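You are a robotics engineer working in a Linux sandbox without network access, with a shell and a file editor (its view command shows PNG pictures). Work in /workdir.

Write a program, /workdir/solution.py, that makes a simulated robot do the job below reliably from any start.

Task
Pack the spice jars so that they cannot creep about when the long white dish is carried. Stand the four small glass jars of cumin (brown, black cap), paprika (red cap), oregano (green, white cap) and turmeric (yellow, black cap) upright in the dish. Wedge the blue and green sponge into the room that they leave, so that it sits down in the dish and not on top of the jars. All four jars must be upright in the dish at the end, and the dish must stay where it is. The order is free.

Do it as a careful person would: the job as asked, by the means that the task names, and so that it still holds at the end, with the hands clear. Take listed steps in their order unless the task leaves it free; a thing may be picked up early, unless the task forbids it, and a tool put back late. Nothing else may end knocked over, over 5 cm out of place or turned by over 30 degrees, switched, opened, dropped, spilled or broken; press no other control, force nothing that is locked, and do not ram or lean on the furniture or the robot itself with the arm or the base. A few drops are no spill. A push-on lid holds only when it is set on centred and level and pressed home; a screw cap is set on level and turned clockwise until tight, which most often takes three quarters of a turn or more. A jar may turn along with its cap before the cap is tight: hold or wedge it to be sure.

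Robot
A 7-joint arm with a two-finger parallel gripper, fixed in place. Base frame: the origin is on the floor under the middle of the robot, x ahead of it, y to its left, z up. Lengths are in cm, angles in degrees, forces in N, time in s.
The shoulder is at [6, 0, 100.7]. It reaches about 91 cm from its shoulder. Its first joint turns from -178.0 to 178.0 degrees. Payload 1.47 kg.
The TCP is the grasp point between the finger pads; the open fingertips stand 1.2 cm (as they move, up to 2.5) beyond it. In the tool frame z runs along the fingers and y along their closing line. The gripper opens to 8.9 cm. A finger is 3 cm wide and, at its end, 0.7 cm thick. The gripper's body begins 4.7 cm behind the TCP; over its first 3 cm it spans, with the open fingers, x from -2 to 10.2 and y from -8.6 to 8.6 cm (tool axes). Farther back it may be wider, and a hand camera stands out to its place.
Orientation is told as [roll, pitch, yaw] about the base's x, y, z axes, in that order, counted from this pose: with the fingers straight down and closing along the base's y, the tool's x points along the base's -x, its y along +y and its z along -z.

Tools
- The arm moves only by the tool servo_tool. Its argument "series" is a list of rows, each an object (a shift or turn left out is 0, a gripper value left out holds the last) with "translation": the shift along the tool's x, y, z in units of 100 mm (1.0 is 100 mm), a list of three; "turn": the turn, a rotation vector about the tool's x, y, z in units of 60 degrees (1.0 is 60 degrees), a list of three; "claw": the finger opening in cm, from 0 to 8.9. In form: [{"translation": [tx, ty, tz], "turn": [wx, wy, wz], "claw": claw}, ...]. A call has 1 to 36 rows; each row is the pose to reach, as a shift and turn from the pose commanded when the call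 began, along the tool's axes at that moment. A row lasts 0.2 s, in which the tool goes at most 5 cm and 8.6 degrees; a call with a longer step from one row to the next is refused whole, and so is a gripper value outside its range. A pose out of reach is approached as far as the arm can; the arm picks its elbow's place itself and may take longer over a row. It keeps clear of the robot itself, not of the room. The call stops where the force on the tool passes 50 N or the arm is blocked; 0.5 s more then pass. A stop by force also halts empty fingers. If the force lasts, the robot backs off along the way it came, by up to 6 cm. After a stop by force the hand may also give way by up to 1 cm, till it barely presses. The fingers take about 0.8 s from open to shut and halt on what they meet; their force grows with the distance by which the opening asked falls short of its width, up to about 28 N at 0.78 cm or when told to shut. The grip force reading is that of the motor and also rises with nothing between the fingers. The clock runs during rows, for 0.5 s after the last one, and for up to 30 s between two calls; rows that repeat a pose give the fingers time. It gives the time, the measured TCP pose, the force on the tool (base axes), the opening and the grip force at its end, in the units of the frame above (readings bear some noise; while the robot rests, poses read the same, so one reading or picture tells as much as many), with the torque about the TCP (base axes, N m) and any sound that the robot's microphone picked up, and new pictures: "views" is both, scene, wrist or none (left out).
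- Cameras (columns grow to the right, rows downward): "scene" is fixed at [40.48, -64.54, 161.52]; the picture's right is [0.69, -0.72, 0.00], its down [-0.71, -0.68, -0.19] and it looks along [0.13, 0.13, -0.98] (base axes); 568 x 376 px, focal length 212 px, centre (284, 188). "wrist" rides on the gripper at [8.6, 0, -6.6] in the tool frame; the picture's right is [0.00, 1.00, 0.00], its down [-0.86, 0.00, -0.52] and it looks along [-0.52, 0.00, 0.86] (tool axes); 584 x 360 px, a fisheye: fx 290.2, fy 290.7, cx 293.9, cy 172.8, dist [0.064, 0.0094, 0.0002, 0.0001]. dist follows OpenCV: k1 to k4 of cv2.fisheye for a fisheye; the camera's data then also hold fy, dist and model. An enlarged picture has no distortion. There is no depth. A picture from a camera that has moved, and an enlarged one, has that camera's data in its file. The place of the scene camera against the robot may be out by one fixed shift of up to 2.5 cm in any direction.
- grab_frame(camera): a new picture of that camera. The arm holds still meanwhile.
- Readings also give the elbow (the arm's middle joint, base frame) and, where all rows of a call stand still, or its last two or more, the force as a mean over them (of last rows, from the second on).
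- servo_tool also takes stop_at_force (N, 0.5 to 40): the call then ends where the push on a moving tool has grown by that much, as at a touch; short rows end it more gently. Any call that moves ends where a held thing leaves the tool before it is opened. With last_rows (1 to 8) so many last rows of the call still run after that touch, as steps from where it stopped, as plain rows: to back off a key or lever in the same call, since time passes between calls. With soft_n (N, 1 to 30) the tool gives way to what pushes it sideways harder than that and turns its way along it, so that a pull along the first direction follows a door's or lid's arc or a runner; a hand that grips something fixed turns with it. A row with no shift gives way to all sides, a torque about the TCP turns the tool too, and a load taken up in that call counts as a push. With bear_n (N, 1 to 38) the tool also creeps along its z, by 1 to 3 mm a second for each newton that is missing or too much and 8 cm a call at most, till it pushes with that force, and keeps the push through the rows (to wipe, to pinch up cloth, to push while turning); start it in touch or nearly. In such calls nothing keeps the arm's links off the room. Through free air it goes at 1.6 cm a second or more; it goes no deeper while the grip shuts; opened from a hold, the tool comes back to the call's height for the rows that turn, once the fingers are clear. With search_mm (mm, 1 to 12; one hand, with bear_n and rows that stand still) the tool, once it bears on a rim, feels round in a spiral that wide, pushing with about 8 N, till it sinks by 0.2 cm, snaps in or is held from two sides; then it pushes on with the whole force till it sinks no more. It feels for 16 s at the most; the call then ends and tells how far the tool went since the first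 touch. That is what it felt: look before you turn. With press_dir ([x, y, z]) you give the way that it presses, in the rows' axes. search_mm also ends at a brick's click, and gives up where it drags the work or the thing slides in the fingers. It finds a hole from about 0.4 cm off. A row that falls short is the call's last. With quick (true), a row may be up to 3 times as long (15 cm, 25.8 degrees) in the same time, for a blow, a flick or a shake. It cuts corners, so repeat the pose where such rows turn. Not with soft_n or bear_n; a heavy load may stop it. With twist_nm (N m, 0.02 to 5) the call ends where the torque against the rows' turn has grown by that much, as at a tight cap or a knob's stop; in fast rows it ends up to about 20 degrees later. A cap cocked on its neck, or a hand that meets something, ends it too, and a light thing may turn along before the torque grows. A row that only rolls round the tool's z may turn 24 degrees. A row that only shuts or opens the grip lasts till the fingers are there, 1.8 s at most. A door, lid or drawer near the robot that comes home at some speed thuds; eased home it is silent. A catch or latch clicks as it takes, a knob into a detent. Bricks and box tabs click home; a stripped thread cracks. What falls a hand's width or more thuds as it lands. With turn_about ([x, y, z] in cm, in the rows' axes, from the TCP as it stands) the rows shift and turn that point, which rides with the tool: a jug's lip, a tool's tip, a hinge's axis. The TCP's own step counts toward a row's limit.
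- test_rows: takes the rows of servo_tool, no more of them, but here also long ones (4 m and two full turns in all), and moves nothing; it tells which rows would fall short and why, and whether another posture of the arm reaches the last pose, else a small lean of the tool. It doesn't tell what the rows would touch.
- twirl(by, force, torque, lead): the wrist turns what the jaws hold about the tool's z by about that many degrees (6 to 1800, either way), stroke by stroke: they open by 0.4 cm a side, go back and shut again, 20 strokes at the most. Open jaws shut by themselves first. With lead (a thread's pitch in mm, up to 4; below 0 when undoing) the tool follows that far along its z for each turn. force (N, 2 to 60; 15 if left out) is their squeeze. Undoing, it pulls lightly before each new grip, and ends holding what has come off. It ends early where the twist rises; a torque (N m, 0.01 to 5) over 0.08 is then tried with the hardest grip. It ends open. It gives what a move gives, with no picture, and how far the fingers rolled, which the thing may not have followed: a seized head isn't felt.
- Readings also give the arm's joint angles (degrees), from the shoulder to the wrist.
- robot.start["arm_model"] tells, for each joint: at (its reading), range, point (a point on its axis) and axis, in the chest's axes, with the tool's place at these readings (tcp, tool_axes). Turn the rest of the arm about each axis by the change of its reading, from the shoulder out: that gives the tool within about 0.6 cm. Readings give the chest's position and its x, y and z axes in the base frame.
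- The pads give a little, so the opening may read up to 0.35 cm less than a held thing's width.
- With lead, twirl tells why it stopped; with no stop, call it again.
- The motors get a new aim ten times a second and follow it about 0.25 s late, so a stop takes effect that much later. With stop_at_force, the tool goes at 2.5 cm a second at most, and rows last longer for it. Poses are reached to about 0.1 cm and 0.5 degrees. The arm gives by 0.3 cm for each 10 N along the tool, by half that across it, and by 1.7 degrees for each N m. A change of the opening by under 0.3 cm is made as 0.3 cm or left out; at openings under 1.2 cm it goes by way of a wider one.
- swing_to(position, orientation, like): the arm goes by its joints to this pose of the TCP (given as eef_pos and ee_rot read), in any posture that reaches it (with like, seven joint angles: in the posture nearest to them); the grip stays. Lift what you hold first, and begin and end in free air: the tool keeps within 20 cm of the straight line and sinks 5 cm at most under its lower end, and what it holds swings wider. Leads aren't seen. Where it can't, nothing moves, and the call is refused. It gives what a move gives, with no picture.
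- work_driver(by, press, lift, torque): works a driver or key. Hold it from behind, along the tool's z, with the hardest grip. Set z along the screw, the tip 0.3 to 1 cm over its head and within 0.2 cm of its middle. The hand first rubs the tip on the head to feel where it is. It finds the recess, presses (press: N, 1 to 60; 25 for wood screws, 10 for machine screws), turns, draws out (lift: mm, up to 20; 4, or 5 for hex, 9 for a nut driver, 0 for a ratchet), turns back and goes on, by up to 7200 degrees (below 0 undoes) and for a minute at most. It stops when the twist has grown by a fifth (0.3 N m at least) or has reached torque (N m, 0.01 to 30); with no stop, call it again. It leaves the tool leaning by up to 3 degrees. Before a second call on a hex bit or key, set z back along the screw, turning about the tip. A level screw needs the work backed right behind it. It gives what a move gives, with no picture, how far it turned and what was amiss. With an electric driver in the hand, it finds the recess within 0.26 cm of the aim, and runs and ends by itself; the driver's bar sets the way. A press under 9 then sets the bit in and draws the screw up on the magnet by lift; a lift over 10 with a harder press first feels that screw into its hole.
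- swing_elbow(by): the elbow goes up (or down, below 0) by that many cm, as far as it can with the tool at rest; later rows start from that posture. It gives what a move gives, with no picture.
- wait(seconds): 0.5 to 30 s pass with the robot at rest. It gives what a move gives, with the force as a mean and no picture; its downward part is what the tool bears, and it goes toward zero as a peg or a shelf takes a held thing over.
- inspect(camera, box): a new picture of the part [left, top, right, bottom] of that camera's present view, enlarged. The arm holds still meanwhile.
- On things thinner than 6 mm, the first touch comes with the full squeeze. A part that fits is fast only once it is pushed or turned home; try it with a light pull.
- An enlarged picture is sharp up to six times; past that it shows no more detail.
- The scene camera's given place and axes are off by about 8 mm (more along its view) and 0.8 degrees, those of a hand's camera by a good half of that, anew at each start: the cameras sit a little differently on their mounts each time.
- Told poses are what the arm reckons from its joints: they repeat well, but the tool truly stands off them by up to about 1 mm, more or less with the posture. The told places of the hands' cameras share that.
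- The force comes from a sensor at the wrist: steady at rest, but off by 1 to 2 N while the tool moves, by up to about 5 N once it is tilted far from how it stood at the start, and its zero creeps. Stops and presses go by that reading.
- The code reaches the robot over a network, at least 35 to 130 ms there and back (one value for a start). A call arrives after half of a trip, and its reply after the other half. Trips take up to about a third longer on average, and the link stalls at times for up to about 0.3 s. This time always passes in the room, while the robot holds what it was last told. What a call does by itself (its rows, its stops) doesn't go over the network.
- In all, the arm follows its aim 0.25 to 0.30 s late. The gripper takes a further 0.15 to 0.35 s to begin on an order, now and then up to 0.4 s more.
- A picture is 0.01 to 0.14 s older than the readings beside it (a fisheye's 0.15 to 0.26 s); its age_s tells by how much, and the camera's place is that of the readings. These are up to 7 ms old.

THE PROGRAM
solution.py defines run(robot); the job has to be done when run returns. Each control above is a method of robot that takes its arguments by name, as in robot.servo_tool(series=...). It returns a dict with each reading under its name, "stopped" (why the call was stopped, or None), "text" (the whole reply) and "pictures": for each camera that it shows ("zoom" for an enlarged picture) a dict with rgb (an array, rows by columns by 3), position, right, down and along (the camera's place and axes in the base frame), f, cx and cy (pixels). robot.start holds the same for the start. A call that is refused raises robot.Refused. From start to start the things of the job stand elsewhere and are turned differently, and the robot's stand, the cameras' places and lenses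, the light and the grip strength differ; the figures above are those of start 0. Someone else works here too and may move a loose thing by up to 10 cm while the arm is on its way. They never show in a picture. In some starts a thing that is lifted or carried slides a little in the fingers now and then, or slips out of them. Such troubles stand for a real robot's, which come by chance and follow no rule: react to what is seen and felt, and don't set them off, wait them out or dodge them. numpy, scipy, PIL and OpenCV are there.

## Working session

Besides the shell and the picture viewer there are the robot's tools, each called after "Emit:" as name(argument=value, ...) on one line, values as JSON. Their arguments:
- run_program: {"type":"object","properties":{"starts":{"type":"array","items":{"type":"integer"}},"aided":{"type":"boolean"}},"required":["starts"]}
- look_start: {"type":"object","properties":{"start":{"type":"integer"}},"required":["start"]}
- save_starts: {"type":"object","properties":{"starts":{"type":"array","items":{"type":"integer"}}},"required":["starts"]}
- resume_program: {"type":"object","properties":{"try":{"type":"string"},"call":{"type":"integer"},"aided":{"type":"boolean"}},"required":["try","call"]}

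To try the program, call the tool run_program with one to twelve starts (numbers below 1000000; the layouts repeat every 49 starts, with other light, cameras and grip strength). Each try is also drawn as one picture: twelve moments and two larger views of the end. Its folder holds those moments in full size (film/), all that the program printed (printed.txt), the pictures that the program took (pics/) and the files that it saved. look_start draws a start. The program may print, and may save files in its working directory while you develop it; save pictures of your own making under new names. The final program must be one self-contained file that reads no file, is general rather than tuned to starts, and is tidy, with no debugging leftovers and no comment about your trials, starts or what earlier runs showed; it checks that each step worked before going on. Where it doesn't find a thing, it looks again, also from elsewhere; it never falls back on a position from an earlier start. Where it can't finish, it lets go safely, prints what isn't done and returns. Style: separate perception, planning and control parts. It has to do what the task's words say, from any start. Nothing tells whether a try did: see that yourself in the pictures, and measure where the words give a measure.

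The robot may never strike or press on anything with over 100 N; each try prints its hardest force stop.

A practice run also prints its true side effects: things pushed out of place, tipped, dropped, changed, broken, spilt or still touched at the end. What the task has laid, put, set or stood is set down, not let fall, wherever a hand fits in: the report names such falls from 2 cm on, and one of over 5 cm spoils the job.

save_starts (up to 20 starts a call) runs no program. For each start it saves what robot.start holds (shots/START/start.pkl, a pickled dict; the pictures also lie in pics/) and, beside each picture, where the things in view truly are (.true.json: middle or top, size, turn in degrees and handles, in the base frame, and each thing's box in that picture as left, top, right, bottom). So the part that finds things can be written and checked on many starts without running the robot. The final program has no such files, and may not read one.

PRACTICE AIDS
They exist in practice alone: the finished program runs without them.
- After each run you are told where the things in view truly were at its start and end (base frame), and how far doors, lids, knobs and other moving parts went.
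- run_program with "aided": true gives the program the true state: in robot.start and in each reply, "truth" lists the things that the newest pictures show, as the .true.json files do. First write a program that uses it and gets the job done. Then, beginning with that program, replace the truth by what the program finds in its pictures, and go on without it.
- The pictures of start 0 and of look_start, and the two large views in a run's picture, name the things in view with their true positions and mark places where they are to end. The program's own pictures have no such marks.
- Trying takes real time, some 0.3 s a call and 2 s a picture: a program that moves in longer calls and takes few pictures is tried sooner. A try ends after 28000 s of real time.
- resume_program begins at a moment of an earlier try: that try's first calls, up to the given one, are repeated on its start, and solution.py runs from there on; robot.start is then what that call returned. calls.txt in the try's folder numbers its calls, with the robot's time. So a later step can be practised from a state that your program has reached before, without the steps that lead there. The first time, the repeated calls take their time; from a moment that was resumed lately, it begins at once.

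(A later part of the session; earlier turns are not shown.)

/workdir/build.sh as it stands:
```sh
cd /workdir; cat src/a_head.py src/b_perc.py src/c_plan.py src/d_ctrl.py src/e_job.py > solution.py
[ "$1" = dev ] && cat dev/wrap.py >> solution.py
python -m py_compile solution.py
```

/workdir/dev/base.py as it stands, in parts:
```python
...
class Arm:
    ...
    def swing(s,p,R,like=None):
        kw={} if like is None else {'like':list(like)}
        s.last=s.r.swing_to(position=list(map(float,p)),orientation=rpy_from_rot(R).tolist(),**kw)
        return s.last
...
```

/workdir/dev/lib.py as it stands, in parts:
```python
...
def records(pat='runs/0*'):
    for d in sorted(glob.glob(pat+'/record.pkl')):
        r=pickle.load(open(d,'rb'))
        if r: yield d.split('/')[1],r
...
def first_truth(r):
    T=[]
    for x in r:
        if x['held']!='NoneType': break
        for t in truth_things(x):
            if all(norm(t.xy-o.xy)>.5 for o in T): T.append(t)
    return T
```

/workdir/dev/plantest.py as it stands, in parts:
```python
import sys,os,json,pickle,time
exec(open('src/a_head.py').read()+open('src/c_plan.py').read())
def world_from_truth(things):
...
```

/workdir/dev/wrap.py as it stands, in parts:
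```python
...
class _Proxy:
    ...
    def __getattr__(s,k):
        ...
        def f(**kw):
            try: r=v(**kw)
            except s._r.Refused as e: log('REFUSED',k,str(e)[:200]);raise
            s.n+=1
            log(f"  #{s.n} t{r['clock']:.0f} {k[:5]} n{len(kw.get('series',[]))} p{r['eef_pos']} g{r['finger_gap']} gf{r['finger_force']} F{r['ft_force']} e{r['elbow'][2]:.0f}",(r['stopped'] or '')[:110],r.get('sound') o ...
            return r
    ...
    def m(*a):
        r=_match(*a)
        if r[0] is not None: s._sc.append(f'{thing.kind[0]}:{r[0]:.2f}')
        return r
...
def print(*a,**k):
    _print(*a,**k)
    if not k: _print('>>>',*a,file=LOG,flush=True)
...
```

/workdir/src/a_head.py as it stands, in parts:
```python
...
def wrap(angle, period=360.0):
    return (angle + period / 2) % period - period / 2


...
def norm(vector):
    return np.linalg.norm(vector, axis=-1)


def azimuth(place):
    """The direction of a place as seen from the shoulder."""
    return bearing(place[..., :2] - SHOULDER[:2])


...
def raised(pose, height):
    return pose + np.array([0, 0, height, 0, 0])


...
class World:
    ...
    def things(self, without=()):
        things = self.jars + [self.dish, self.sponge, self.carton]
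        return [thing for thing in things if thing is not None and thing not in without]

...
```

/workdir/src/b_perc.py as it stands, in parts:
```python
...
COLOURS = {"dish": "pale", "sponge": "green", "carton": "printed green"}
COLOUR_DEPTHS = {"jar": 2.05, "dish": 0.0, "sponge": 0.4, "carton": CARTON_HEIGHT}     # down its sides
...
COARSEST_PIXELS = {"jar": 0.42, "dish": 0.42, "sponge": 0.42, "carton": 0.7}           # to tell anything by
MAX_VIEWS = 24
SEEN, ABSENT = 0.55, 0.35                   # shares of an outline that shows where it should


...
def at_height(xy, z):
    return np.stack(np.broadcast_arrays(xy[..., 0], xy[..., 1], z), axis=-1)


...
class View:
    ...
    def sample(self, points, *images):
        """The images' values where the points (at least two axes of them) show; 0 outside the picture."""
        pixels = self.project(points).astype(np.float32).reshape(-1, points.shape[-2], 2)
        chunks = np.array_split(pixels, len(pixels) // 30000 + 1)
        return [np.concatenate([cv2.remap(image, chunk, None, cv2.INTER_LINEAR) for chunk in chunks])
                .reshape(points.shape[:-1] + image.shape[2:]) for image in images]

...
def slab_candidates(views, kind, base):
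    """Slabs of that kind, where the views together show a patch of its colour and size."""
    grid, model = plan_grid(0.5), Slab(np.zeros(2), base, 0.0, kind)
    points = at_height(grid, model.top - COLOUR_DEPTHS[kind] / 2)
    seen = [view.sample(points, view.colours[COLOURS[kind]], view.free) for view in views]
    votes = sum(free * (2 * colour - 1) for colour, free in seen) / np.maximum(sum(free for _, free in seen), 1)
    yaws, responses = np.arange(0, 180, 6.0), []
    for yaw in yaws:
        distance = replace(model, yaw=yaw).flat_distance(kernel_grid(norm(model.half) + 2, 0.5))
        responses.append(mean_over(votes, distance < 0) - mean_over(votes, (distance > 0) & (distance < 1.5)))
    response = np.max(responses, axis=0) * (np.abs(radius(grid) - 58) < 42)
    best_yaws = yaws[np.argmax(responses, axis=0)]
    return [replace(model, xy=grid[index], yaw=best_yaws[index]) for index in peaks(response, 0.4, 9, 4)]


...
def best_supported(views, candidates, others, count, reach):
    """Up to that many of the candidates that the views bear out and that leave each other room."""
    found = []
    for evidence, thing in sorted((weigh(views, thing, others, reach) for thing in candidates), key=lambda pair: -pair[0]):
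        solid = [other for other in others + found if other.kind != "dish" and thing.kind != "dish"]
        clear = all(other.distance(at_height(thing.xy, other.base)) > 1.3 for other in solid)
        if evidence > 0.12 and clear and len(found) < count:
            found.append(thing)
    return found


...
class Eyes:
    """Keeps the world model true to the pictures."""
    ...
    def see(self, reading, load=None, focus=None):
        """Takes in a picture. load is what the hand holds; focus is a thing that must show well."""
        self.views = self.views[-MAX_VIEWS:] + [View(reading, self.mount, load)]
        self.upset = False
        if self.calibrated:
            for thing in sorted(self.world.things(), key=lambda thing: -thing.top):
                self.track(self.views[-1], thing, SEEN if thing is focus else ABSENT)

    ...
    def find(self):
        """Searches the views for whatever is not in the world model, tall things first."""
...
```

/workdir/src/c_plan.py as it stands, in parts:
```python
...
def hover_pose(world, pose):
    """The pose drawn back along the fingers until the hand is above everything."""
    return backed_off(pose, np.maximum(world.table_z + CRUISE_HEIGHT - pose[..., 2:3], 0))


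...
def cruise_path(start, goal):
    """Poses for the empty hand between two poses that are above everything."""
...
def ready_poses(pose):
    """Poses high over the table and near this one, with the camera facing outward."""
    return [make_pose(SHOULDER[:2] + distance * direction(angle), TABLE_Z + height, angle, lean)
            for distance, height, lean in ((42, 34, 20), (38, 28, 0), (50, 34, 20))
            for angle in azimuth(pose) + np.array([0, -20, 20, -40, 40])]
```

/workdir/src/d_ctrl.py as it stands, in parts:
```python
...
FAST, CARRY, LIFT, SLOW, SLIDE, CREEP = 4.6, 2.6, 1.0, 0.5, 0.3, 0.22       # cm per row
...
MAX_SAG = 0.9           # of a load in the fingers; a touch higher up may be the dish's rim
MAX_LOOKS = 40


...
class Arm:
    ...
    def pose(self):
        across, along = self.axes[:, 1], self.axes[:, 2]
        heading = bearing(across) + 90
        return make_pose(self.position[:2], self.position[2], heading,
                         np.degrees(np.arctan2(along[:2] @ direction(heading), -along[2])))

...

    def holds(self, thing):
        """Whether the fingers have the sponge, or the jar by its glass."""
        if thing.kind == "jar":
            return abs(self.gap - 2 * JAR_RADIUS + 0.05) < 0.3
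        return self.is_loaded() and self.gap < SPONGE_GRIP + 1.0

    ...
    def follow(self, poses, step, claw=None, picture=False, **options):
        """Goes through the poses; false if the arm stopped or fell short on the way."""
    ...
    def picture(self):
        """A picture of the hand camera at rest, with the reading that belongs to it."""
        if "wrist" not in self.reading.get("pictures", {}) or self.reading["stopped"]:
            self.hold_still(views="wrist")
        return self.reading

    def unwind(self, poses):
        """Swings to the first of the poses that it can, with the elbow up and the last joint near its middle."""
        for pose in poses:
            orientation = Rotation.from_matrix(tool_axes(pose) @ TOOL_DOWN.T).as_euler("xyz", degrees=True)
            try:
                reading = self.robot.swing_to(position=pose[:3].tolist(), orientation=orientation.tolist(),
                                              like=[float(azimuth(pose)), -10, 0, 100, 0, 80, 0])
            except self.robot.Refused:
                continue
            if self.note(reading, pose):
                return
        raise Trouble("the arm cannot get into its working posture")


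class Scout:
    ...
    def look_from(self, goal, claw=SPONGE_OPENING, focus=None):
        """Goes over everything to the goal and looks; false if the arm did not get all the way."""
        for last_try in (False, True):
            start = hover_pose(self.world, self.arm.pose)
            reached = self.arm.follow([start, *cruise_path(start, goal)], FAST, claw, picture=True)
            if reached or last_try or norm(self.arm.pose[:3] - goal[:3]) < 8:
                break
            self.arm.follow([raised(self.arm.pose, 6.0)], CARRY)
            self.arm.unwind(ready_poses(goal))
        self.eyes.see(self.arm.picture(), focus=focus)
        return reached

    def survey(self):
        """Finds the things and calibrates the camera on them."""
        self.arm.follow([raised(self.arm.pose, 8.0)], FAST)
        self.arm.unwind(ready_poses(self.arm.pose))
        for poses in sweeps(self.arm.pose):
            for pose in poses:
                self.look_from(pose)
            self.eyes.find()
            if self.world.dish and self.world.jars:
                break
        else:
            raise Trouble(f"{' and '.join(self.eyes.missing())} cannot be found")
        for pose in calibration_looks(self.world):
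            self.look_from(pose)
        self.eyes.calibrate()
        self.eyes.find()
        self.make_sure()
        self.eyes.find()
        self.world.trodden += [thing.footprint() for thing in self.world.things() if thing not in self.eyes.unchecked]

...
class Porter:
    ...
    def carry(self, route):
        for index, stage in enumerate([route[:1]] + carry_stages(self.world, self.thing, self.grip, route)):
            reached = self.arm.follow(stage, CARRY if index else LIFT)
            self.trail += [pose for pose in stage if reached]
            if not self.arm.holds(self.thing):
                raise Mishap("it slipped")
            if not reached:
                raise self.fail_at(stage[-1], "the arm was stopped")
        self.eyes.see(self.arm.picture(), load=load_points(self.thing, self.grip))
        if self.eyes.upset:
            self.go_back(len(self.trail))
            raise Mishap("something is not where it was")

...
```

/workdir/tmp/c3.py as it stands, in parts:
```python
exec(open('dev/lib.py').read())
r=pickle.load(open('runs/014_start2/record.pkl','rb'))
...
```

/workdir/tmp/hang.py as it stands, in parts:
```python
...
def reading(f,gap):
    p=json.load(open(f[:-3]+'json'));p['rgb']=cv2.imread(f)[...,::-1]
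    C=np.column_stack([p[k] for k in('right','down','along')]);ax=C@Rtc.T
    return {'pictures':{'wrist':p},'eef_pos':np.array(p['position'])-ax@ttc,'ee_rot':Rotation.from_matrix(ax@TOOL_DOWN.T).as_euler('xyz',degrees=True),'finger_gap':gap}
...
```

View /workdir/tmp/m.png

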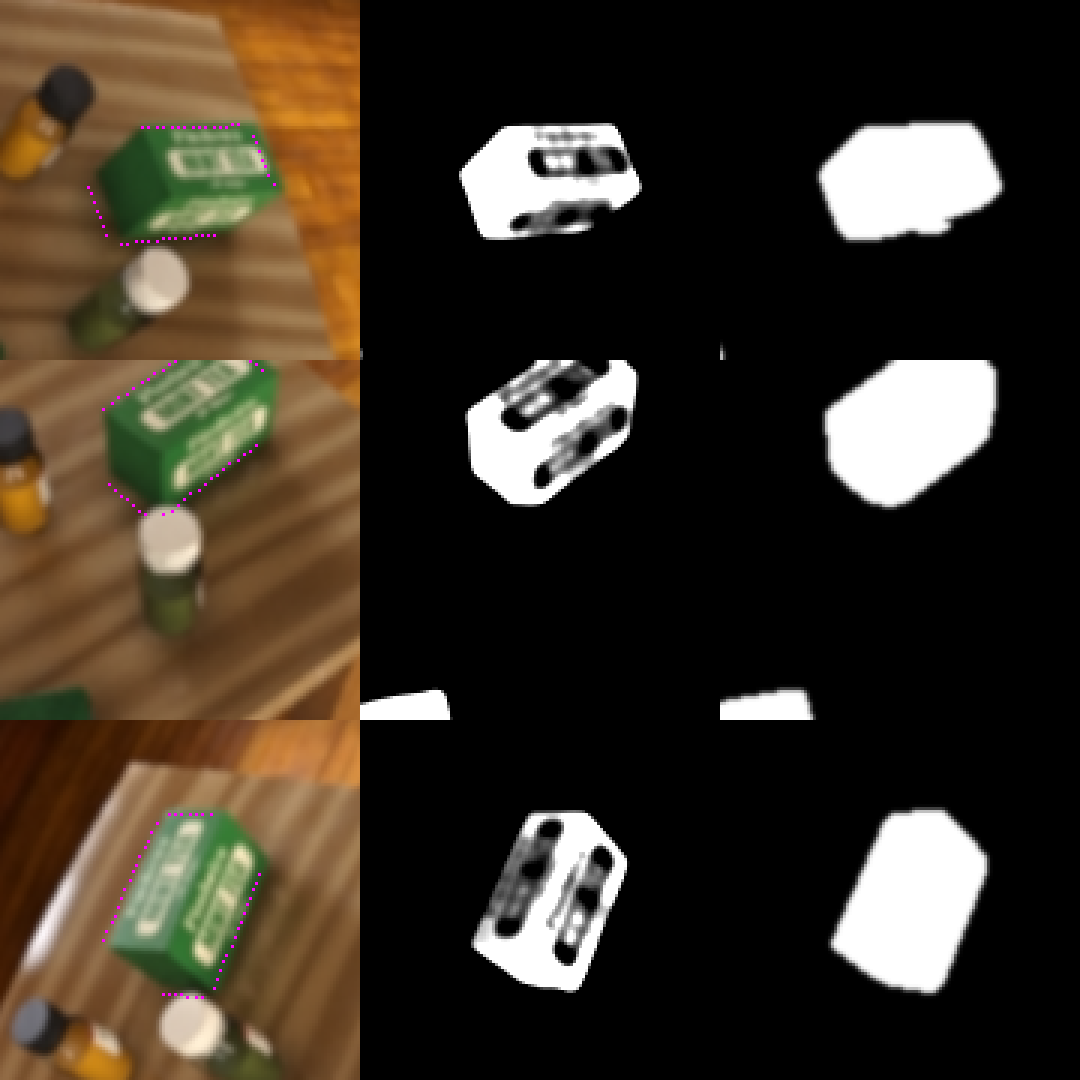

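```bash
cd /workdir && cat > dev/edit.py <<'E'
def sub(f,a,b):
    f={'a':'src/a_head.py','b':'src/b_perc.py','c':'src/c_plan.py','d':'src/d_ctrl.py','e':'src/e_job.py','w':'dev/wrap.py'}.get(f,f)
    s=open(f).read(); assert s.count(a)==1,(f,a,s.count(a)); open(f,'w').write(s.replace(a,b))
E
python - <<'E'
exec(open('dev/edit.py').read())
sub('b',"""    points = at_height(grid, model.top - COLOUR_DEPTHS[kind] / 2)
    seen = [view.sample(points, view.colours[COLOURS[kind]], view.free) for view in views]
""","""    columns = at_height(grid, model.top - np.array([0.1, 0.9])[:, None, None] * COLOUR_DEPTHS[kind])
    seen = [np.min(view.sample(columns, view.colours[COLOURS[kind]], view.free), axis=1) for view in views]
""")
sub('b',"""    \"\"\"Up to that many of the candidates that the views bear out and that leave each other room.\"\"\"
    found = []
""","""    \"\"\"Up to that many of the candidates that the views bear out and that leave each other room.\"\"\"
    if len(others) > 2:
        middle = np.median([other.xy for other in others], axis=0)
        candidates = [thing for thing in candidates if norm(thing.xy - middle) < MAX_SCATTER]
    found = []
""")
sub('b',"MAX_VIEWS = 24\n","MAX_VIEWS = 24\nMAX_SCATTER = 62.0                          # farther from the other things, a thing is not on their table\n")
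sub('d',"""            self.trail += [pose for pose in stage if reached]
""","""            self.trail += [*stage[:np.argmin(norm(stage[:, :2] - self.arm.pose[:2]))], self.arm.pose]
""")
sub('d',"""        for last_try in (False, True):
            start = hover_pose(self.world, self.arm.pose)
            reached = self.arm.follow([start, *cruise_path(start, goal)], FAST, claw, picture=True)
            if reached or last_try or norm(self.arm.pose[:3] - goal[:3]) < 8:
                break
            self.arm.follow([raised(self.arm.pose, 6.0)], CARRY)
            self.arm.unwind(ready_poses(goal))
        self.eyes.see(self.arm.picture(), focus=focus)
        return reached
""","""        for again in (False, True):
            if again or self.arm.is_wound():
                self.cruise(ready_poses(self.arm.pose)[0])
                self.unwind(goal)
            reached = self.cruise(goal, claw=claw, picture=True)
            if reached or norm(self.arm.pose[:3] - goal[:3]) < 4:
                break
        self.eyes.see(self.arm.picture(), focus=focus)
        return reached

    def cruise(self, goal, **options):
        start = hover_pose(self.world, self.arm.pose)
        return self.arm.follow([start, *cruise_path(start, goal)], FAST, **options)

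    def unwind(self, goal):
        \"\"\"Swings the arm, high over the table, into its working posture on the goal's side.\"\"\"
        if self.arm.pose[2] < self.world.table_z + SWING_HEIGHT:
            self.arm.follow([raised(self.arm.pose, 8.0)], FAST)
        self.arm.swing(ready_poses(goal))
""")
sub('d',"""        self.arm.follow([raised(self.arm.pose, 8.0)], FAST)
        self.arm.unwind(ready_poses(self.arm.pose))
        for poses in sweeps""","""        self.unwind(self.arm.pose)
        for poses in sweeps""")
sub('d',"    def unwind(self, poses):\n        \"\"\"Swings to the first","    def swing(self, poses):\n        \"\"\"Swings to the first")
sub('d',"""    def holds(self, thing):
""","""    def is_wound(self):
        \"\"\"Whether the shoulder's joints have crept so far round that they may come to their limits.\"\"\"
        angles = self.reading["joint angles"]
        return max(abs(angles[0] - azimuth(self.pose)), abs(angles[2])) > MAX_WINDING

    def holds(self, thing):
""")
sub('d',"MAX_LOOKS = 40\n","MAX_WINDING = 42.0      # of the shoulder's joints away from the posture with the elbow up\nSWING_HEIGHT = 30.0     # of the hand over the table, when the arm changes its posture\nMAX_LOOKS = 40\n")
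sub('w',"e{r['elbow'][2]:.0f}\"","e{r['elbow'][2]:.0f} j{[round(a) for a in r['joint angles'][:3]]}\"")
E
cat > tmp/det.py <<'E'
exec(open('dev/lib.py').read())
def err(w,T):
    o=[]
    for t in w.things():
        c=[u for u in T if u.kind==t.kind]
        if not c: o.append(t.kind[0]+'?');continue
        u=min(c,key=lambda u:norm(u.xy-t.xy));o.append(f"{t.kind[0]}{norm(u.xy-t.xy):.2f}"+(f"/{wrap(u.yaw-t.yaw,180):.0f}" if t.kind!='jar' else ''))
    return ' '.join(o)
for name,r in records(sys.argv[1] if len(sys.argv)>1 else 'runs/0*'):
    t0=time.time();T=first_truth(r)
    e=Eyes()
    for x in r[:5]: e.see(x)
    e.find()
    print(name,err(e.world,T),'| true carton',any(t.kind=='carton' for t in T),round(time.time()-t0),flush=True)
E
python tmp/det.py 'runs/01*'
```

```text
010_start0 j0.44 j0.74 j1.01 j0.89 d0.20/-1 s0.52/2 c1.60/0 | true carton True 2
010_start1 j0.92 j0.65 j0.35 j1.09 d0.67/-0 s0.11/0 c0.87/1 | true carton True 3
010_start10 j1.22 j0.76 j1.33 j0.36 d0.96/1 s0.48/1 c1.21/-1 | true carton True 3
010_start11 j0.67 j0.65 j0.90 j0.40 d0.61/0 s0.51/-0 c0.71/1 | true carton True 2
010_start12 j0.41 j0.89 j0.14 j0.41 d0.64/0 s0.25/0 c0.63/1 | true carton True 3
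010_start16 j0.18 j0.11 j0.11 j0.28 d0.03/-0 s0.10/3 c0.11/2 | true carton True 2
010_start4 j0.22 j0.13 j0.36 j0.10 d0.54/1 s0.30/3 c0.62/2 | true carton True 2
010_start5 j0.76 j1.19 j0.89 j0.76 d0.71/2 s0.96/3 c0.75/4 | true carton True 3
010_start6 j0.40 j0.42 j0.08 j0.37 d0.22/1 s0.39/2 c0.40/2 | true carton True 3
010_start7 j0.71 j0.88 j0.82 j0.76 d0.91/-0 s0.69/1 c0.79/2 | true carton True 3
010_start8 j0.42 j0.25 j0.49 j0.21 d0.29/0 s0.50/2 c0.35/1 | true carton True 3
013_start15 j0.51 j0.68 j0.21 j0.15 d0.27/0 s0.14/2 c0.32/2 | true carton True 2
013_start4 j0.22 j0.38 j0.13 j0.19 d0.54/0 s0.10/1 c0.62/2 | true carton True 2
013_start5 j0.76 j1.11 j1.23 j0.94 d0.71/1 s0.96/1 c0.75/4 | true carton True 2
014_start15 j0.56 j0.68 j0.27 j0.30 d0.45/-0 s0.21/1 c0.32/2 | true carton True 2
014_start2 j0.63 j1.10 j0.45 j0.71 d1.15/0 s0.80/0 c1.10/4 | true carton True 2
014_start38 j0.80 j0.88 j0.94 j0.66 d0.68/0 s0.61/1 c0.42/1 | true carton True 2
014_start9 j1.41 j0.87 j1.07 j0.99 d1.35/1 s0.92/1 c1.22/-1 | true carton True 2
```

```bash
cd /workdir && sh build.sh dev
```

```text
(no output)
```

Emit:
run_program(starts=[2,6,12,21,29,34], aided=true)

```text
start 2: the program ran to its end; ended at 272 s after 127 calls; force stops 0; side effects: none; picture: runs/015_start2/film.png
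truly, at the start (base frame, cm): spice jar middle [64.7, 44.9, 96.2], turned -136.0 degrees; slice dish top [74.6, 29.9, 91.4], turned 50.0 degrees; spice jar middle [83.7, 12.2, 96.2], turned 43.0 degrees; spice jar middle [45.4, 47.7, 96.2], turned 49.0 degrees; spice jar middle [74.0, 0.4, 96.2], turned 48.0 degrees; sponge middle [62.4, 10.2, 92.6]; dish of apple slices middle [74.6, 29.9, 91.8], turned 50.0 degrees; lid middle [45.4, 47.7, 100.8], turned 49.0 degrees
truly, at the end (base frame, cm): spice jar middle [79.7, 39.1, 96.6], turned -175.0 degrees; slice dish top [74.6, 30.0, 91.4], turned 50.0 degrees; spice jar middle [83.4, 36.4, 96.6], turned 56.0 degrees; spice jar middle [80.0, 32.5, 96.6], turned 24.0 degrees; spice jar middle [76.3, 36.0, 96.6], turned 94.0 degrees; sponge middle [73.8, 29.2, 93.0]; dish of apple slices middle [74.6, 30.0, 91.8], turned 50.0 degrees; lid middle [76.3, 36.0, 101.2], turned 94.0 degrees; lid middle [80.0, 32.5, 101.2], turned 24.0 degrees; lid middle [79.7, 39.1, 101.2], turned -175.0 degrees; lid middle [83.4, 36.4, 101.2], turned 56.0 degrees
Done: the four jars stand in the dish and the sponge is wedged in behind them.

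start 6: the program ran to its end; ended at 256 s after 130 calls; force stops 0; side effects: none; picture: runs/015_start6/film.png
truly, at the start (base frame, cm): spice jar middle [43.5, 44.8, 96.2], turned -48.0 degrees; slice dish top [48.4, 21.7, 91.4], turned -129.0 degrees; spice jar middle [76.3, 4.9, 96.2], turned -143.0 degrees; spice jar middle [41.8, 30.3, 96.2], turned 133.0 degrees; spice jar middle [67.7, 0.0, 96.2], turned -45.0 degrees; sponge middle [54.7, 7.1, 92.6]; dish of apple slices middle [48.4, 21.7, 91.8], turned -129.0 degrees; lid middle [41.8, 30.3, 100.8], turned 133.0 degrees; lid middle [43.5, 44.8, 100.8], turned -48.0 degrees
truly, at the end (base frame, cm): spice jar middle [46.7, 15.5, 96.6], turned -57.0 degrees; slice dish top [48.4, 21.6, 91.4], turned -129.0 degrees; spice jar middle [40.0, 15.0, 96.6], turned -123.0 degrees; spice jar middle [42.8, 18.7, 96.6], turned -177.0 degrees; spice jar middle [43.7, 11.8, 96.6], turned -72.0 degrees; sponge middle [48.9, 22.2, 93.0]; dish of apple slices middle [48.4, 21.6, 91.8], turned -129.0 degrees; lid middle [46.7, 15.5, 101.2], turned -57.0 degrees; lid middle [42.8, 18.7, 101.2], turned -177.0 degrees; lid middle [43.7, 11.8, 101.2], turned -72.0 degrees; lid middle [40.0, 15.0, 101.2], turned -123.0 degrees
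Done: the four jars stand in the dish and the sponge is wedged in behind them.

start 12: the program ran to its end; ended at 291 s after 161 calls; force stops 0; side effects: none; picture: runs/015_start12/film.png
truly, at the start (base frame, cm): spice jar middle [47.3, 36.0, 96.2], turned 128.0 degrees; slice dish top [59.0, 17.3, 91.4], turned 160.0 degrees; spice jar middle [81.9, -3.6, 96.2], turned 132.0 degrees; spice jar middle [34.6, 27.6, 96.2], turned 135.0 degrees; spice jar middle [65.3, -10.5, 96.2], turned -45.0 degrees; sponge middle [56.6, -4.7, 92.6]; dish of apple slices middle [59.0, 17.3, 91.8], turned 160.0 degrees; lid middle [65.3, -10.5, 100.8], turned -45.0 degrees; lid middle [34.6, 27.6, 100.8], turned 135.0 degrees; lid middle [47.3, 36.0, 100.8], turned 128.0 degrees
truly, at the end (base frame, cm): spice jar middle [52.4, 17.5, 96.6], turned 67.0 degrees; slice dish top [58.9, 17.6, 91.4], turned 159.0 degrees; spice jar middle [49.9, 23.7, 96.6], turned 139.0 degrees; spice jar middle [54.2, 22.1, 96.6], turned 115.0 degrees; spice jar middle [48.1, 18.9, 96.6], turned 39.0 degrees; sponge middle [59.5, 17.4, 93.0]; dish of apple slices middle [58.9, 17.6, 91.8], turned 159.0 degrees; lid middle [52.4, 17.5, 101.2], turned 67.0 degrees; lid middle [54.2, 22.1, 101.2], turned 115.0 degrees; lid middle [48.1, 18.9, 101.2], turned 39.0 degrees; lid middle [49.9, 23.7, 101.2], turned 139.0 degrees
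Moving the jar: it slipped; trying anew.
Done: the four jars stand in the dish and the sponge is wedged in behind them.

start 21: the program ran to its end; ended at 256 s after 122 calls; force stops 0; side effects: none; picture: runs/015_start21/film.png
truly, at the start (base frame, cm): spice jar middle [56.5, 52.0, 96.2], turned -49.0 degrees; slice dish top [66.8, 30.9, 91.4], turned 26.0 degrees; spice jar middle [80.6, 22.7, 96.2], turned 53.0 degrees; spice jar middle [38.8, 40.1, 96.2], turned -45.0 degrees; spice jar middle [66.5, 5.9, 96.2], turned -45.0 degrees; sponge middle [42.3, 28.5, 92.6]; dish of apple slices middle [66.8, 30.9, 91.8], turned 26.0 degrees; lid middle [38.8, 40.1, 100.8], turned -45.0 degrees; lid middle [56.5, 52.0, 100.8], turned -49.0 degrees
truly, at the end (base frame, cm): spice jar middle [77.1, 33.2, 96.6], turned -45.0 degrees; slice dish top [66.9, 30.9, 91.4], turned 26.0 degrees; spice jar middle [75.3, 37.7, 96.6], turned 65.0 degrees; spice jar middle [70.9, 35.8, 96.6], turned -115.0 degrees; spice jar middle [73.1, 31.1, 96.6], turned -22.0 degrees; sponge middle [66.1, 30.5, 93.0]; dish of apple slices middle [66.9, 30.9, 91.8], turned 26.0 degrees; lid middle [73.1, 31.1, 101.2], turned -22.0 degrees; lid middle [70.9, 35.8, 101.2], turned -115.0 degrees; lid middle [77.1, 33.2, 101.2], turned -45.0 degrees; lid middle [75.3, 37.7, 101.2], turned 65.0 degrees; tea box middle [84.3, -0.2, 94.8], turned -45.0 degrees
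Done: the four jars stand in the dish and the sponge is wedged in behind them.

start 29: the program ran to its end; ended at 256 s after 129 calls; force stops 0; side effects: none; picture: runs/015_start29/film.png
truly, at the start (base frame, cm): spice jar middle [48.1, 36.2, 96.2], turned -136.0 degrees; slice dish top [69.4, 22.8, 91.4], turned -160.0 degrees; spice jar middle [76.0, 6.2, 96.2], turned -45.0 degrees; spice jar middle [39.6, 38.3, 96.2], turned -131.0 degrees; spice jar middle [59.4, -10.2, 96.2], turned -38.0 degrees; sponge middle [40.5, 18.3, 92.6]; dish of apple slices middle [69.4, 22.8, 91.8], turned -160.0 degrees; lid middle [59.4, -10.2, 100.8], turned -38.0 degrees; lid middle [76.0, 6.2, 100.8], turned -45.0 degrees; lid middle [48.1, 36.2, 100.8], turned -136.0 degrees; lid middle [39.6, 38.3, 100.8], turned -131.0 degrees
truly, at the end (base frame, cm): spice jar middle [78.4, 28.7, 96.6], turned -173.0 degrees; slice dish top [69.6, 22.7, 91.4], turned -160.0 degrees; spice jar middle [80.4, 24.0, 96.6], turned -28.0 degrees; spice jar middle [76.0, 22.4, 96.6], turned -126.0 degrees; spice jar middle [74.2, 27.0, 96.6], turned -10.0 degrees; sponge middle [68.8, 22.5, 93.0]; dish of apple slices middle [69.6, 22.7, 91.8], turned -160.0 degrees; lid middle [76.0, 22.4, 101.2], turned -126.0 degrees; lid middle [74.2, 27.0, 101.2], turned -10.0 degrees; lid middle [78.4, 28.7, 101.2], turned -173.0 degrees; lid middle [80.4, 24.0, 101.2], turned -28.0 degrees; tea box middle [82.2, -9.4, 94.8], turned -45.0 degrees
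Done: the four jars stand in the dish and the sponge is wedged in behind them.

start 34: the program ran to its end; ended at 275 s after 127 calls; force stops 0; side effects: none; picture: runs/015_start34/film.png
truly, at the start (base frame, cm): spice jar middle [35.9, 53.5, 96.2], turned -45.0 degrees; slice dish top [52.7, 43.2, 91.4], turned 40.0 degrees; spice jar middle [53.9, 25.9, 96.2], turned -131.0 degrees; spice jar middle [20.3, 45.2, 96.2], turned 129.0 degrees; spice jar middle [46.8, 13.9, 96.2], turned 42.0 degrees; sponge middle [33.3, 20.4, 92.6]; dish of apple slices middle [52.7, 43.2, 91.8], turned 40.0 degrees; lid middle [20.3, 45.2, 100.8], turned 129.0 degrees; lid middle [35.9, 53.5, 100.8], turned -45.0 degrees; lid middle [46.8, 13.9, 100.8], turned 42.0 degrees; lid middle [53.9, 25.9, 100.8], turned -132.0 degrees
truly, at the end (base frame, cm): spice jar middle [46.3, 34.5, 96.6], turned -65.0 degrees; slice dish top [52.7, 43.2, 91.4], turned 40.0 degrees; spice jar middle [43.2, 38.2, 96.6], turned -44.0 degrees; spice jar middle [46.7, 41.4, 96.6], turned 101.0 degrees; spice jar middle [49.9, 37.6, 96.6], turned 22.0 degrees; sponge middle [53.4, 43.8, 93.0]; dish of apple slices middle [52.7, 43.2, 91.8], turned 40.0 degrees; lid middle [49.9, 37.6, 101.2], turned 22.0 degrees; lid middle [46.7, 41.4, 101.2], turned 101.0 degrees; lid middle [46.3, 34.5, 101.2], turned -65.0 degrees; lid middle [43.2, 38.2, 101.2], turned -44.0 degrees
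Done: the four jars stand in the dish and the sponge is wedged in behind them.
```

View /workdir/runs/015_start34/film.png

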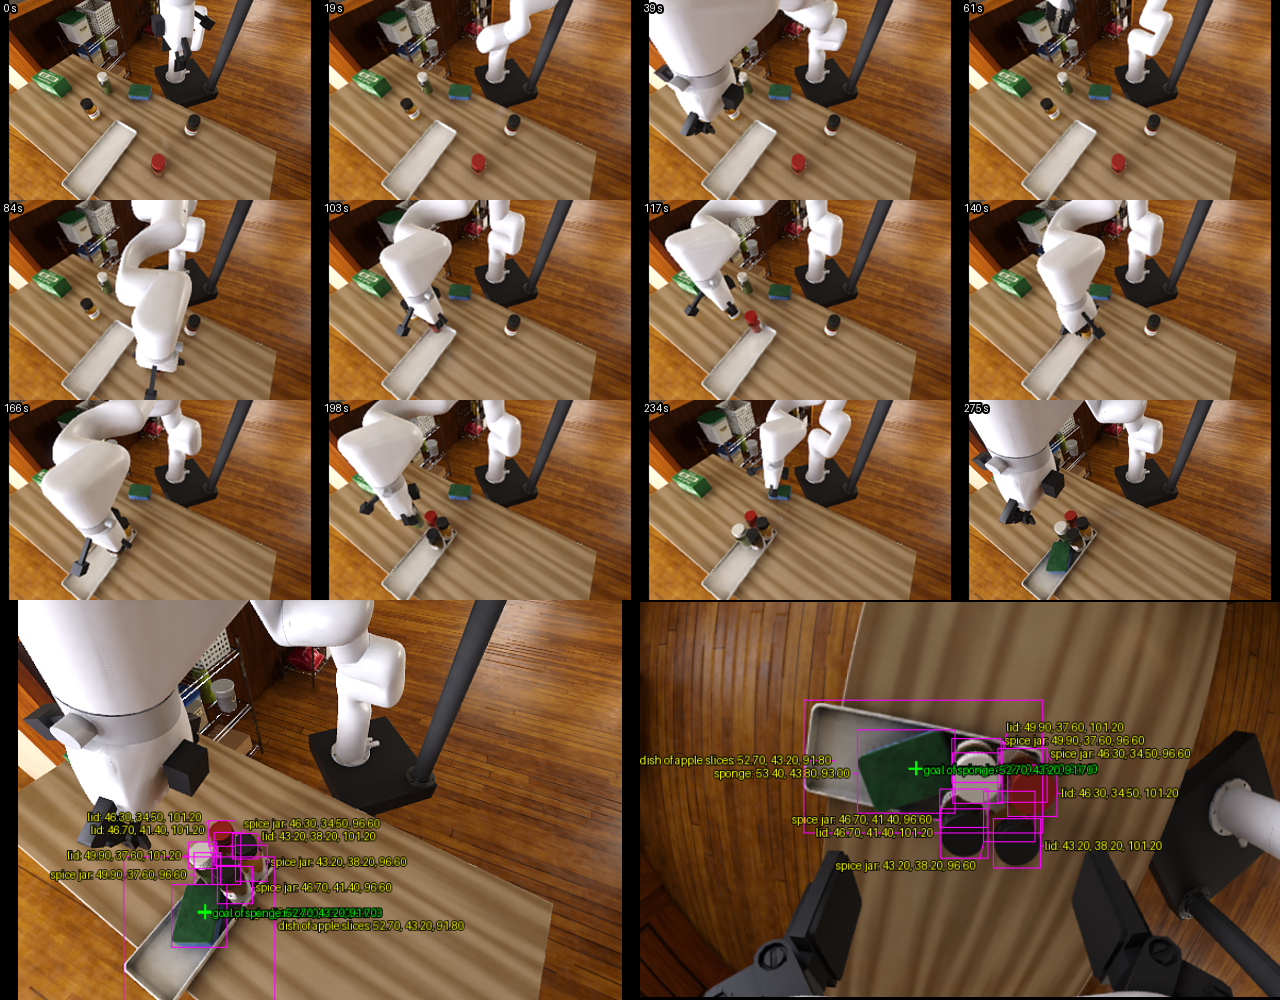

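```bash
cd /workdir && cat runs/015_start34/printed.txt; cat > dev/brief.py <<'E'
import sys,glob,re
for d in sorted(glob.glob('runs/'+sys.argv[1]+'*')):
    L=open(d+'/dev.log').read().splitlines()
    ev=[]
    for l in L:
        if l.startswith('=='): p=l.split();ev.append(p[1][0]+p[2][0].upper())
        elif l.startswith('>>>'): ev.append('['+l[4:60].split(';')[0].split(':')[0 if 'Done' in l else 1].strip()+']')
        elif 'UPSET' in l: ev.append('U')
        elif l.startswith('FIND'): ev.append('F')
        elif ' swing ' in l: ev.append('~')
        elif 'REFUSED' in l or 'Traceback' in l: ev.append(l[:80])
        elif l.startswith('  #') and re.search(r'thud|crack|click|fell|blocked|passed',l): ev.append('<'+l.split()[0]+l.split(']')[-1][:60]+'>')
    st=[l for l in L if l.startswith('STATE')][-1:]
    el=min(int(m.group(1)) for l in L for m in [re.search(r' e(\d+) j',l)] if m)
    j=max(abs(int(m.group(1))) for l in L for m in [re.search(r' j\[-?\d+, -?\d+, (-?\d+)\]',l)] if m)
    err=max([float(x) for l in L[[i for i,l in enumerate(L) if l.startswith('STATE')][0]:] if l.startswith('see') for x in re.findall(r' [jd](\d+\.\d+)',l.split('|')[0])] or [0]) if st else -1
    print(d[5:],' '.join(ev),f'| elbow {el} j3 {j} maxerr {err}',re.sub(r'np.float64|array','',st[0].split('dish')[1])[20:] if st else '')
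E
python dev/brief.py 015
```

```text
Done: the four jars stand in the dish and the sponge is wedged in behind them.
015_start12 ~ ~ F F F pJ pJ pJ pJ [it slipped] U pJ wS ~ [Done] | elbow 118 j3 64 maxerr 0.47  (([0.56, 0.06]), (-30.3), ([-0.37, -0.23])) True
015_start2 ~ ~ F ~ F F pJ pJ pJ pJ wS [Done] | elbow 113 j3 141 maxerr 0.51 (([ 1.02, -0.01]), (-28.1), ([-0.19, -0.17])) True
015_start21 ~ ~ F ~ F F pJ pJ pJ pJ wS [Done] | elbow 117 j3 86 maxerr 0.3 (([0.88, 0.01]), (30.2), ([-0.19, -0.16])) True
015_start29 ~ ~ F F F pJ pJ pJ pJ wS [Done] | elbow 115 j3 44 maxerr 0.29 (([ 0.84, -0.  ]), (-29.7), ([-0.17, -0.1 ])) True
015_start34 ~ ~ F ~ ~ F F pJ pJ pJ pJ wS [Done] | elbow 118 j3 74 maxerr 0.19 (([0.85, 0.07]), (30.0), ([-0.28, -0.14])) True
015_start6 ~ ~ F ~ F F pJ pJ pJ pJ wS [Done] | elbow 112 j3 40 maxerr 0.46 (([ 0.73, -0.06]), (-30.0), ([-0.15, -0.13])) True
```

```bash
cd /workdir && grep -E '^  #|==' runs/015_start2/dev.log | sed -E 's/ g[0-9.]+ gf.*\] e/ e/' | cut -c1-75 | head -24; grep -E '^  #|==' runs/015_start21/dev.log | sed -E 's/ g[0-9.]+ gf.*\] e/ e/' | cut -c1-75 | head -22; grep -B8 -A14 'it slipped' runs/015_start12/dev.log | cut -c1-190
```

```text
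  #1 t1 servo n2 p[19.88, 33.59, 123.88] e130 j[66, -13, 2]  
  #2 t4 swing n0 p[22.05, 38.85, 124.99] e130 j[63, -20, 4]  
  #3 t6 servo n6 p[15.63, 29.68, 137.62] e125 j[68, -46, 1]  
  #4 t8 servo n7 p[31.31, 18.31, 137.61] e125 j[50, -46, -4]  
  #5 t10 servo n7 p[37.29, 0.04, 137.68] e124 j[32, -47, -9]  
  #6 t12 servo n7 p[31.25, -18.37, 137.64] e124 j[14, -50, -13]  
  #7 t13 servo n4 p[40.01, -24.68, 125.06] e128 j[23, -28, -37]  
  #8 t16 swing n0 p[18.94, -39.95, 125.03] e130 j[-71, -20, -1]  
  #9 t18 servo n6 p[15.68, -29.69, 137.57] e125 j[-87, -46, 5]  
  #10 t26 servo n23 p[67.17, 26.12, 112.94] e128 j[-98, -17, 115]  
  #11 t28 servo n6 p[44.63, 16.42, 125.03] e128 j[-94, 31, 141]  
  #12 t32 swing n0 p[44.47, 16.8, 125.03] e130 j[23, -20, 1]  
  #13 t35 servo n12 p[61.06, 24.07, 115.09] e122 j[19, 34, -4]  
  #14 t40 servo n23 p[61.57, 22.98, 115.07] e122 j[42, 34, -27]  
  #15 t42 servo n9 p[46.3, 47.49, 107.47] e121 j[59, 36, -18]  
  #16 t46 servo n16 p[46.28, 47.55, 107.43] e121 j[50, 35, 0]  
  #17 t49 servo n8 p[41.49, 41.79, 107.56] e131 j[53, -12, -3]  
  #18 t53 servo n17 p[46.29, 47.53, 107.53] e121 j[56, 36, -11]  
  #19 t58 servo n17 p[42.12, 43.62, 121.65] e130 j[64, -4, -12]  
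  #20 t60 servo n9 p[66.69, 26.24, 111.09] e129 j[52, 9, -30]  
  #21 t62 servo n7 p[57.47, 9.15, 114.02] e130 j[45, -16, -30]  
  #22 t65 servo n8 p[79.17, -1.11, 115.5] e126 j[28, 22, -34]  
== pack jar [83.5 12.3 98.6  9.  48. ] -> [83.2 36.3 99.  25.2 48. ] cost 8
  #23 t77 servo n6 p[73.73, 10.72, 107.49] e128 j[40, 15, -32]  
  #1 t1 servo n2 p[23.15, 40.2, 127.63] e129 j[66, 10, 1]  
  #2 t4 swing n0 p[22.39, 38.64, 124.97] e130 j[64, -20, 2]  
  #3 t6 servo n6 p[15.66, 29.69, 137.64] e125 j[67, -45, 2]  
  #4 t8 servo n7 p[31.27, 18.36, 137.61] e125 j[49, -46, -4]  
  #5 t10 servo n7 p[37.24, -0.05, 137.59] e124 j[31, -47, -9]  
  #6 t12 servo n7 p[31.18, -18.35, 137.54] e124 j[14, -50, -13]  
  #7 t14 servo n4 p[39.97, -24.64, 124.95] e128 j[23, -29, -37]  
  #8 t16 swing n0 p[18.95, -39.93, 124.95] e130 j[-71, -20, -1]  
  #9 t18 servo n6 p[15.71, -29.68, 137.66] e125 j[-87, -46, 5]  
  #10 t26 servo n22 p[60.22, 27.8, 113.95] e129 j[-67, -15, 86]  
  #11 t28 servo n5 p[43.38, 19.12, 125.02] e128 j[-39, -32, 40]  
  #12 t30 swing n0 p[43.16, 19.56, 124.98] e130 j[28, -20, 0]  
  #13 t33 servo n12 p[59.22, 27.96, 115.08] e122 j[23, 34, -5]  
  #14 t38 servo n23 p[59.77, 26.84, 115.06] e122 j[46, 35, -28]  
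  #15 t41 servo n9 p[66.46, 6.1, 107.6] e123 j[25, 33, -33]  
  #16 t45 servo n16 p[66.46, 6.13, 107.53] e123 j[16, 31, -17]  
  #17 t47 servo n7 p[59.12, 5.41, 107.53] e130 j[22, -15, -16]  
  #18 t51 servo n17 p[66.48, 6.08, 107.49] e123 j[23, 33, -30]  
  #19 t56 servo n17 p[61.46, 5.38, 121.65] e130 j[42, -7, -34]  
  #20 t59 servo n8 p[60.7, 27.66, 111.9] e130 j[49, 1, -23]  
  #21 t61 servo n7 p[38.41, 25.38, 114.07] e127 j[56, -37, -13]  
== pack jar [80.5 22.5 98.6 16.8 30. ] -> [75.2 37.7 99.  28.6 30. ] cost 5
STATE [[-10.51, -2.46], [-10.54, 2.51], [-5.96, 2.37]] dish [58.67 17.82] 159.5  False
== pack jar [34.5 27.8 98.6 44.3  0. ] -> [55.8 21.6 99.  23.4  0. ] cost 2.9 1.0s
  #106 t186 servo n7 p[34.54, 27.78, 107.57] g7.6 gf0.1 F[-0.1, 0.4, 0.0] e130 j[26, -16, 15]  
see 24 j0.23 j0.24 j0.42 j0.31 d0.32/-0.5 s0.38/1.0 | unch []  j:0.70 j:0.90 j:0.95 0.0s
  #107 t190 servo n19 p[34.43, 27.73, 98.63] g7.6 gf0.1 F[0.2, 0.6, 0.1] e130 j[27, -15, 16]  
drop jar [34.45 27.77]
  #108 t192 servo n3 p[34.43, 27.71, 98.63] g4.6 gf27.6 F[0.5, 0.1, 0.2] e130 j[27, -15, 16]  
  #109 t194 servo n4 p[34.45, 27.83, 101.91] g3.82 gf19.0 F[-0.4, 0.0, 2.1] e130 j[26, -16, 16] stopped in row 4: the held thing left the tool; the commanded pose is now the measured one 
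>>> Moving the jar: it slipped; trying anew.
  #110 t195 servo n19 p[34.44, 27.82, 101.92] g3.82 gf25.9 F[0.1, 0.8, 0.7] e130 j[26, -16, 16] stopped in row 3: the force on the tool changed by as much as was asked; the commanded pose no
  #111 t196 servo n3 p[34.43, 27.83, 101.88] g5.23 gf0.0 F[-0.1, 0.5, -1.1] e130 j[26, -16, 16]  
  #112 t198 servo n3 p[34.43, 27.84, 104.47] g5.23 gf0.0 F[0.0, 0.8, -0.2] e130 j[26, -16, 16]  
  #113 t199 servo n2 p[34.42, 27.81, 107.52] g5.23 gf0.2 F[0.0, 0.5, 0.1] e130 j[26, -16, 16]  
  #114 t200 servo n6 p[30.81, 24.31, 121.6] g8.85 gf0.0 F[0.0, 0.6, 0.0] e125 j[28, -45, 8]  
see 25 j0.35 j0.42 j0.41 j0.47 d0.32/-0.5 s0.38/1.0 | unch ['j'] UPSET j:1.00 j:0.94 j:0.69 j:1.00 d:0.94 0.1s
  #115 t204 servo n13 p[34.31, 28.09, 122.21] g8.85 gf0.0 F[-0.1, 0.3, 0.0] e130 j[50, -10, -13]  
see 26 j0.35 j0.41 j0.41 j0.36 d0.32/-0.5 s0.38/1.0 | unch []  j:1.00 j:0.85 0.0s
STATE [[-10.61, -2.49], [-10.56, 2.48], [-6.06, 2.38]] dish [58.66 17.82] 159.5  False
== pack jar [35.2 26.9 98.6 42.7  0. ] -> [55.8 21.6 99.  23.4  0. ] cost 2.8 1.0s
  #116 t208 servo n13 p[35.26, 27.0, 107.47] g7.57 gf0.1 F[0.0, 0.4, 0.2] e130 j[37, -16, 5]  
see 27 j0.30 j0.34 j0.41 j0.29 d0.32/-0.5 s0.38/1.0 | unch []  j:0.58 j:0.91 j:0.99 0.0s
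  #117 t212 servo n18 p[35.33, 26.89, 98.61] g7.57 gf0.1 F[-0.2, 0.3, 0.1] e130 j[37, -14, 5]  
drop jar [35.32 26.92]
```

```bash
cd /workdir && python - <<'E'
exec(open('dev/edit.py').read())
sub('d',"""    def is_wound(self):
        \"\"\"Whether the shoulder's joints have crept so far round that they may come to their limits.\"\"\"
        angles = self.reading["joint angles"]
        return max(abs(angles[0] - azimuth(self.pose)), abs(angles[2])) > MAX_WINDING
""","""    def would_wind_up(self, goal):
        \"\"\"Whether the shoulder's joints may creep round to their limits, if rows take the hand to the goal.\"\"\"
        angles = self.reading["joint angles"]
        return max(0.7 * abs(angles[0] - azimuth(goal)), abs(angles[2])) > MAX_WINDING
""")
sub('d',"self.arm.is_wound():","self.arm.would_wind_up(goal):")
E
sh build.sh dev
```

```text
(no output)
```

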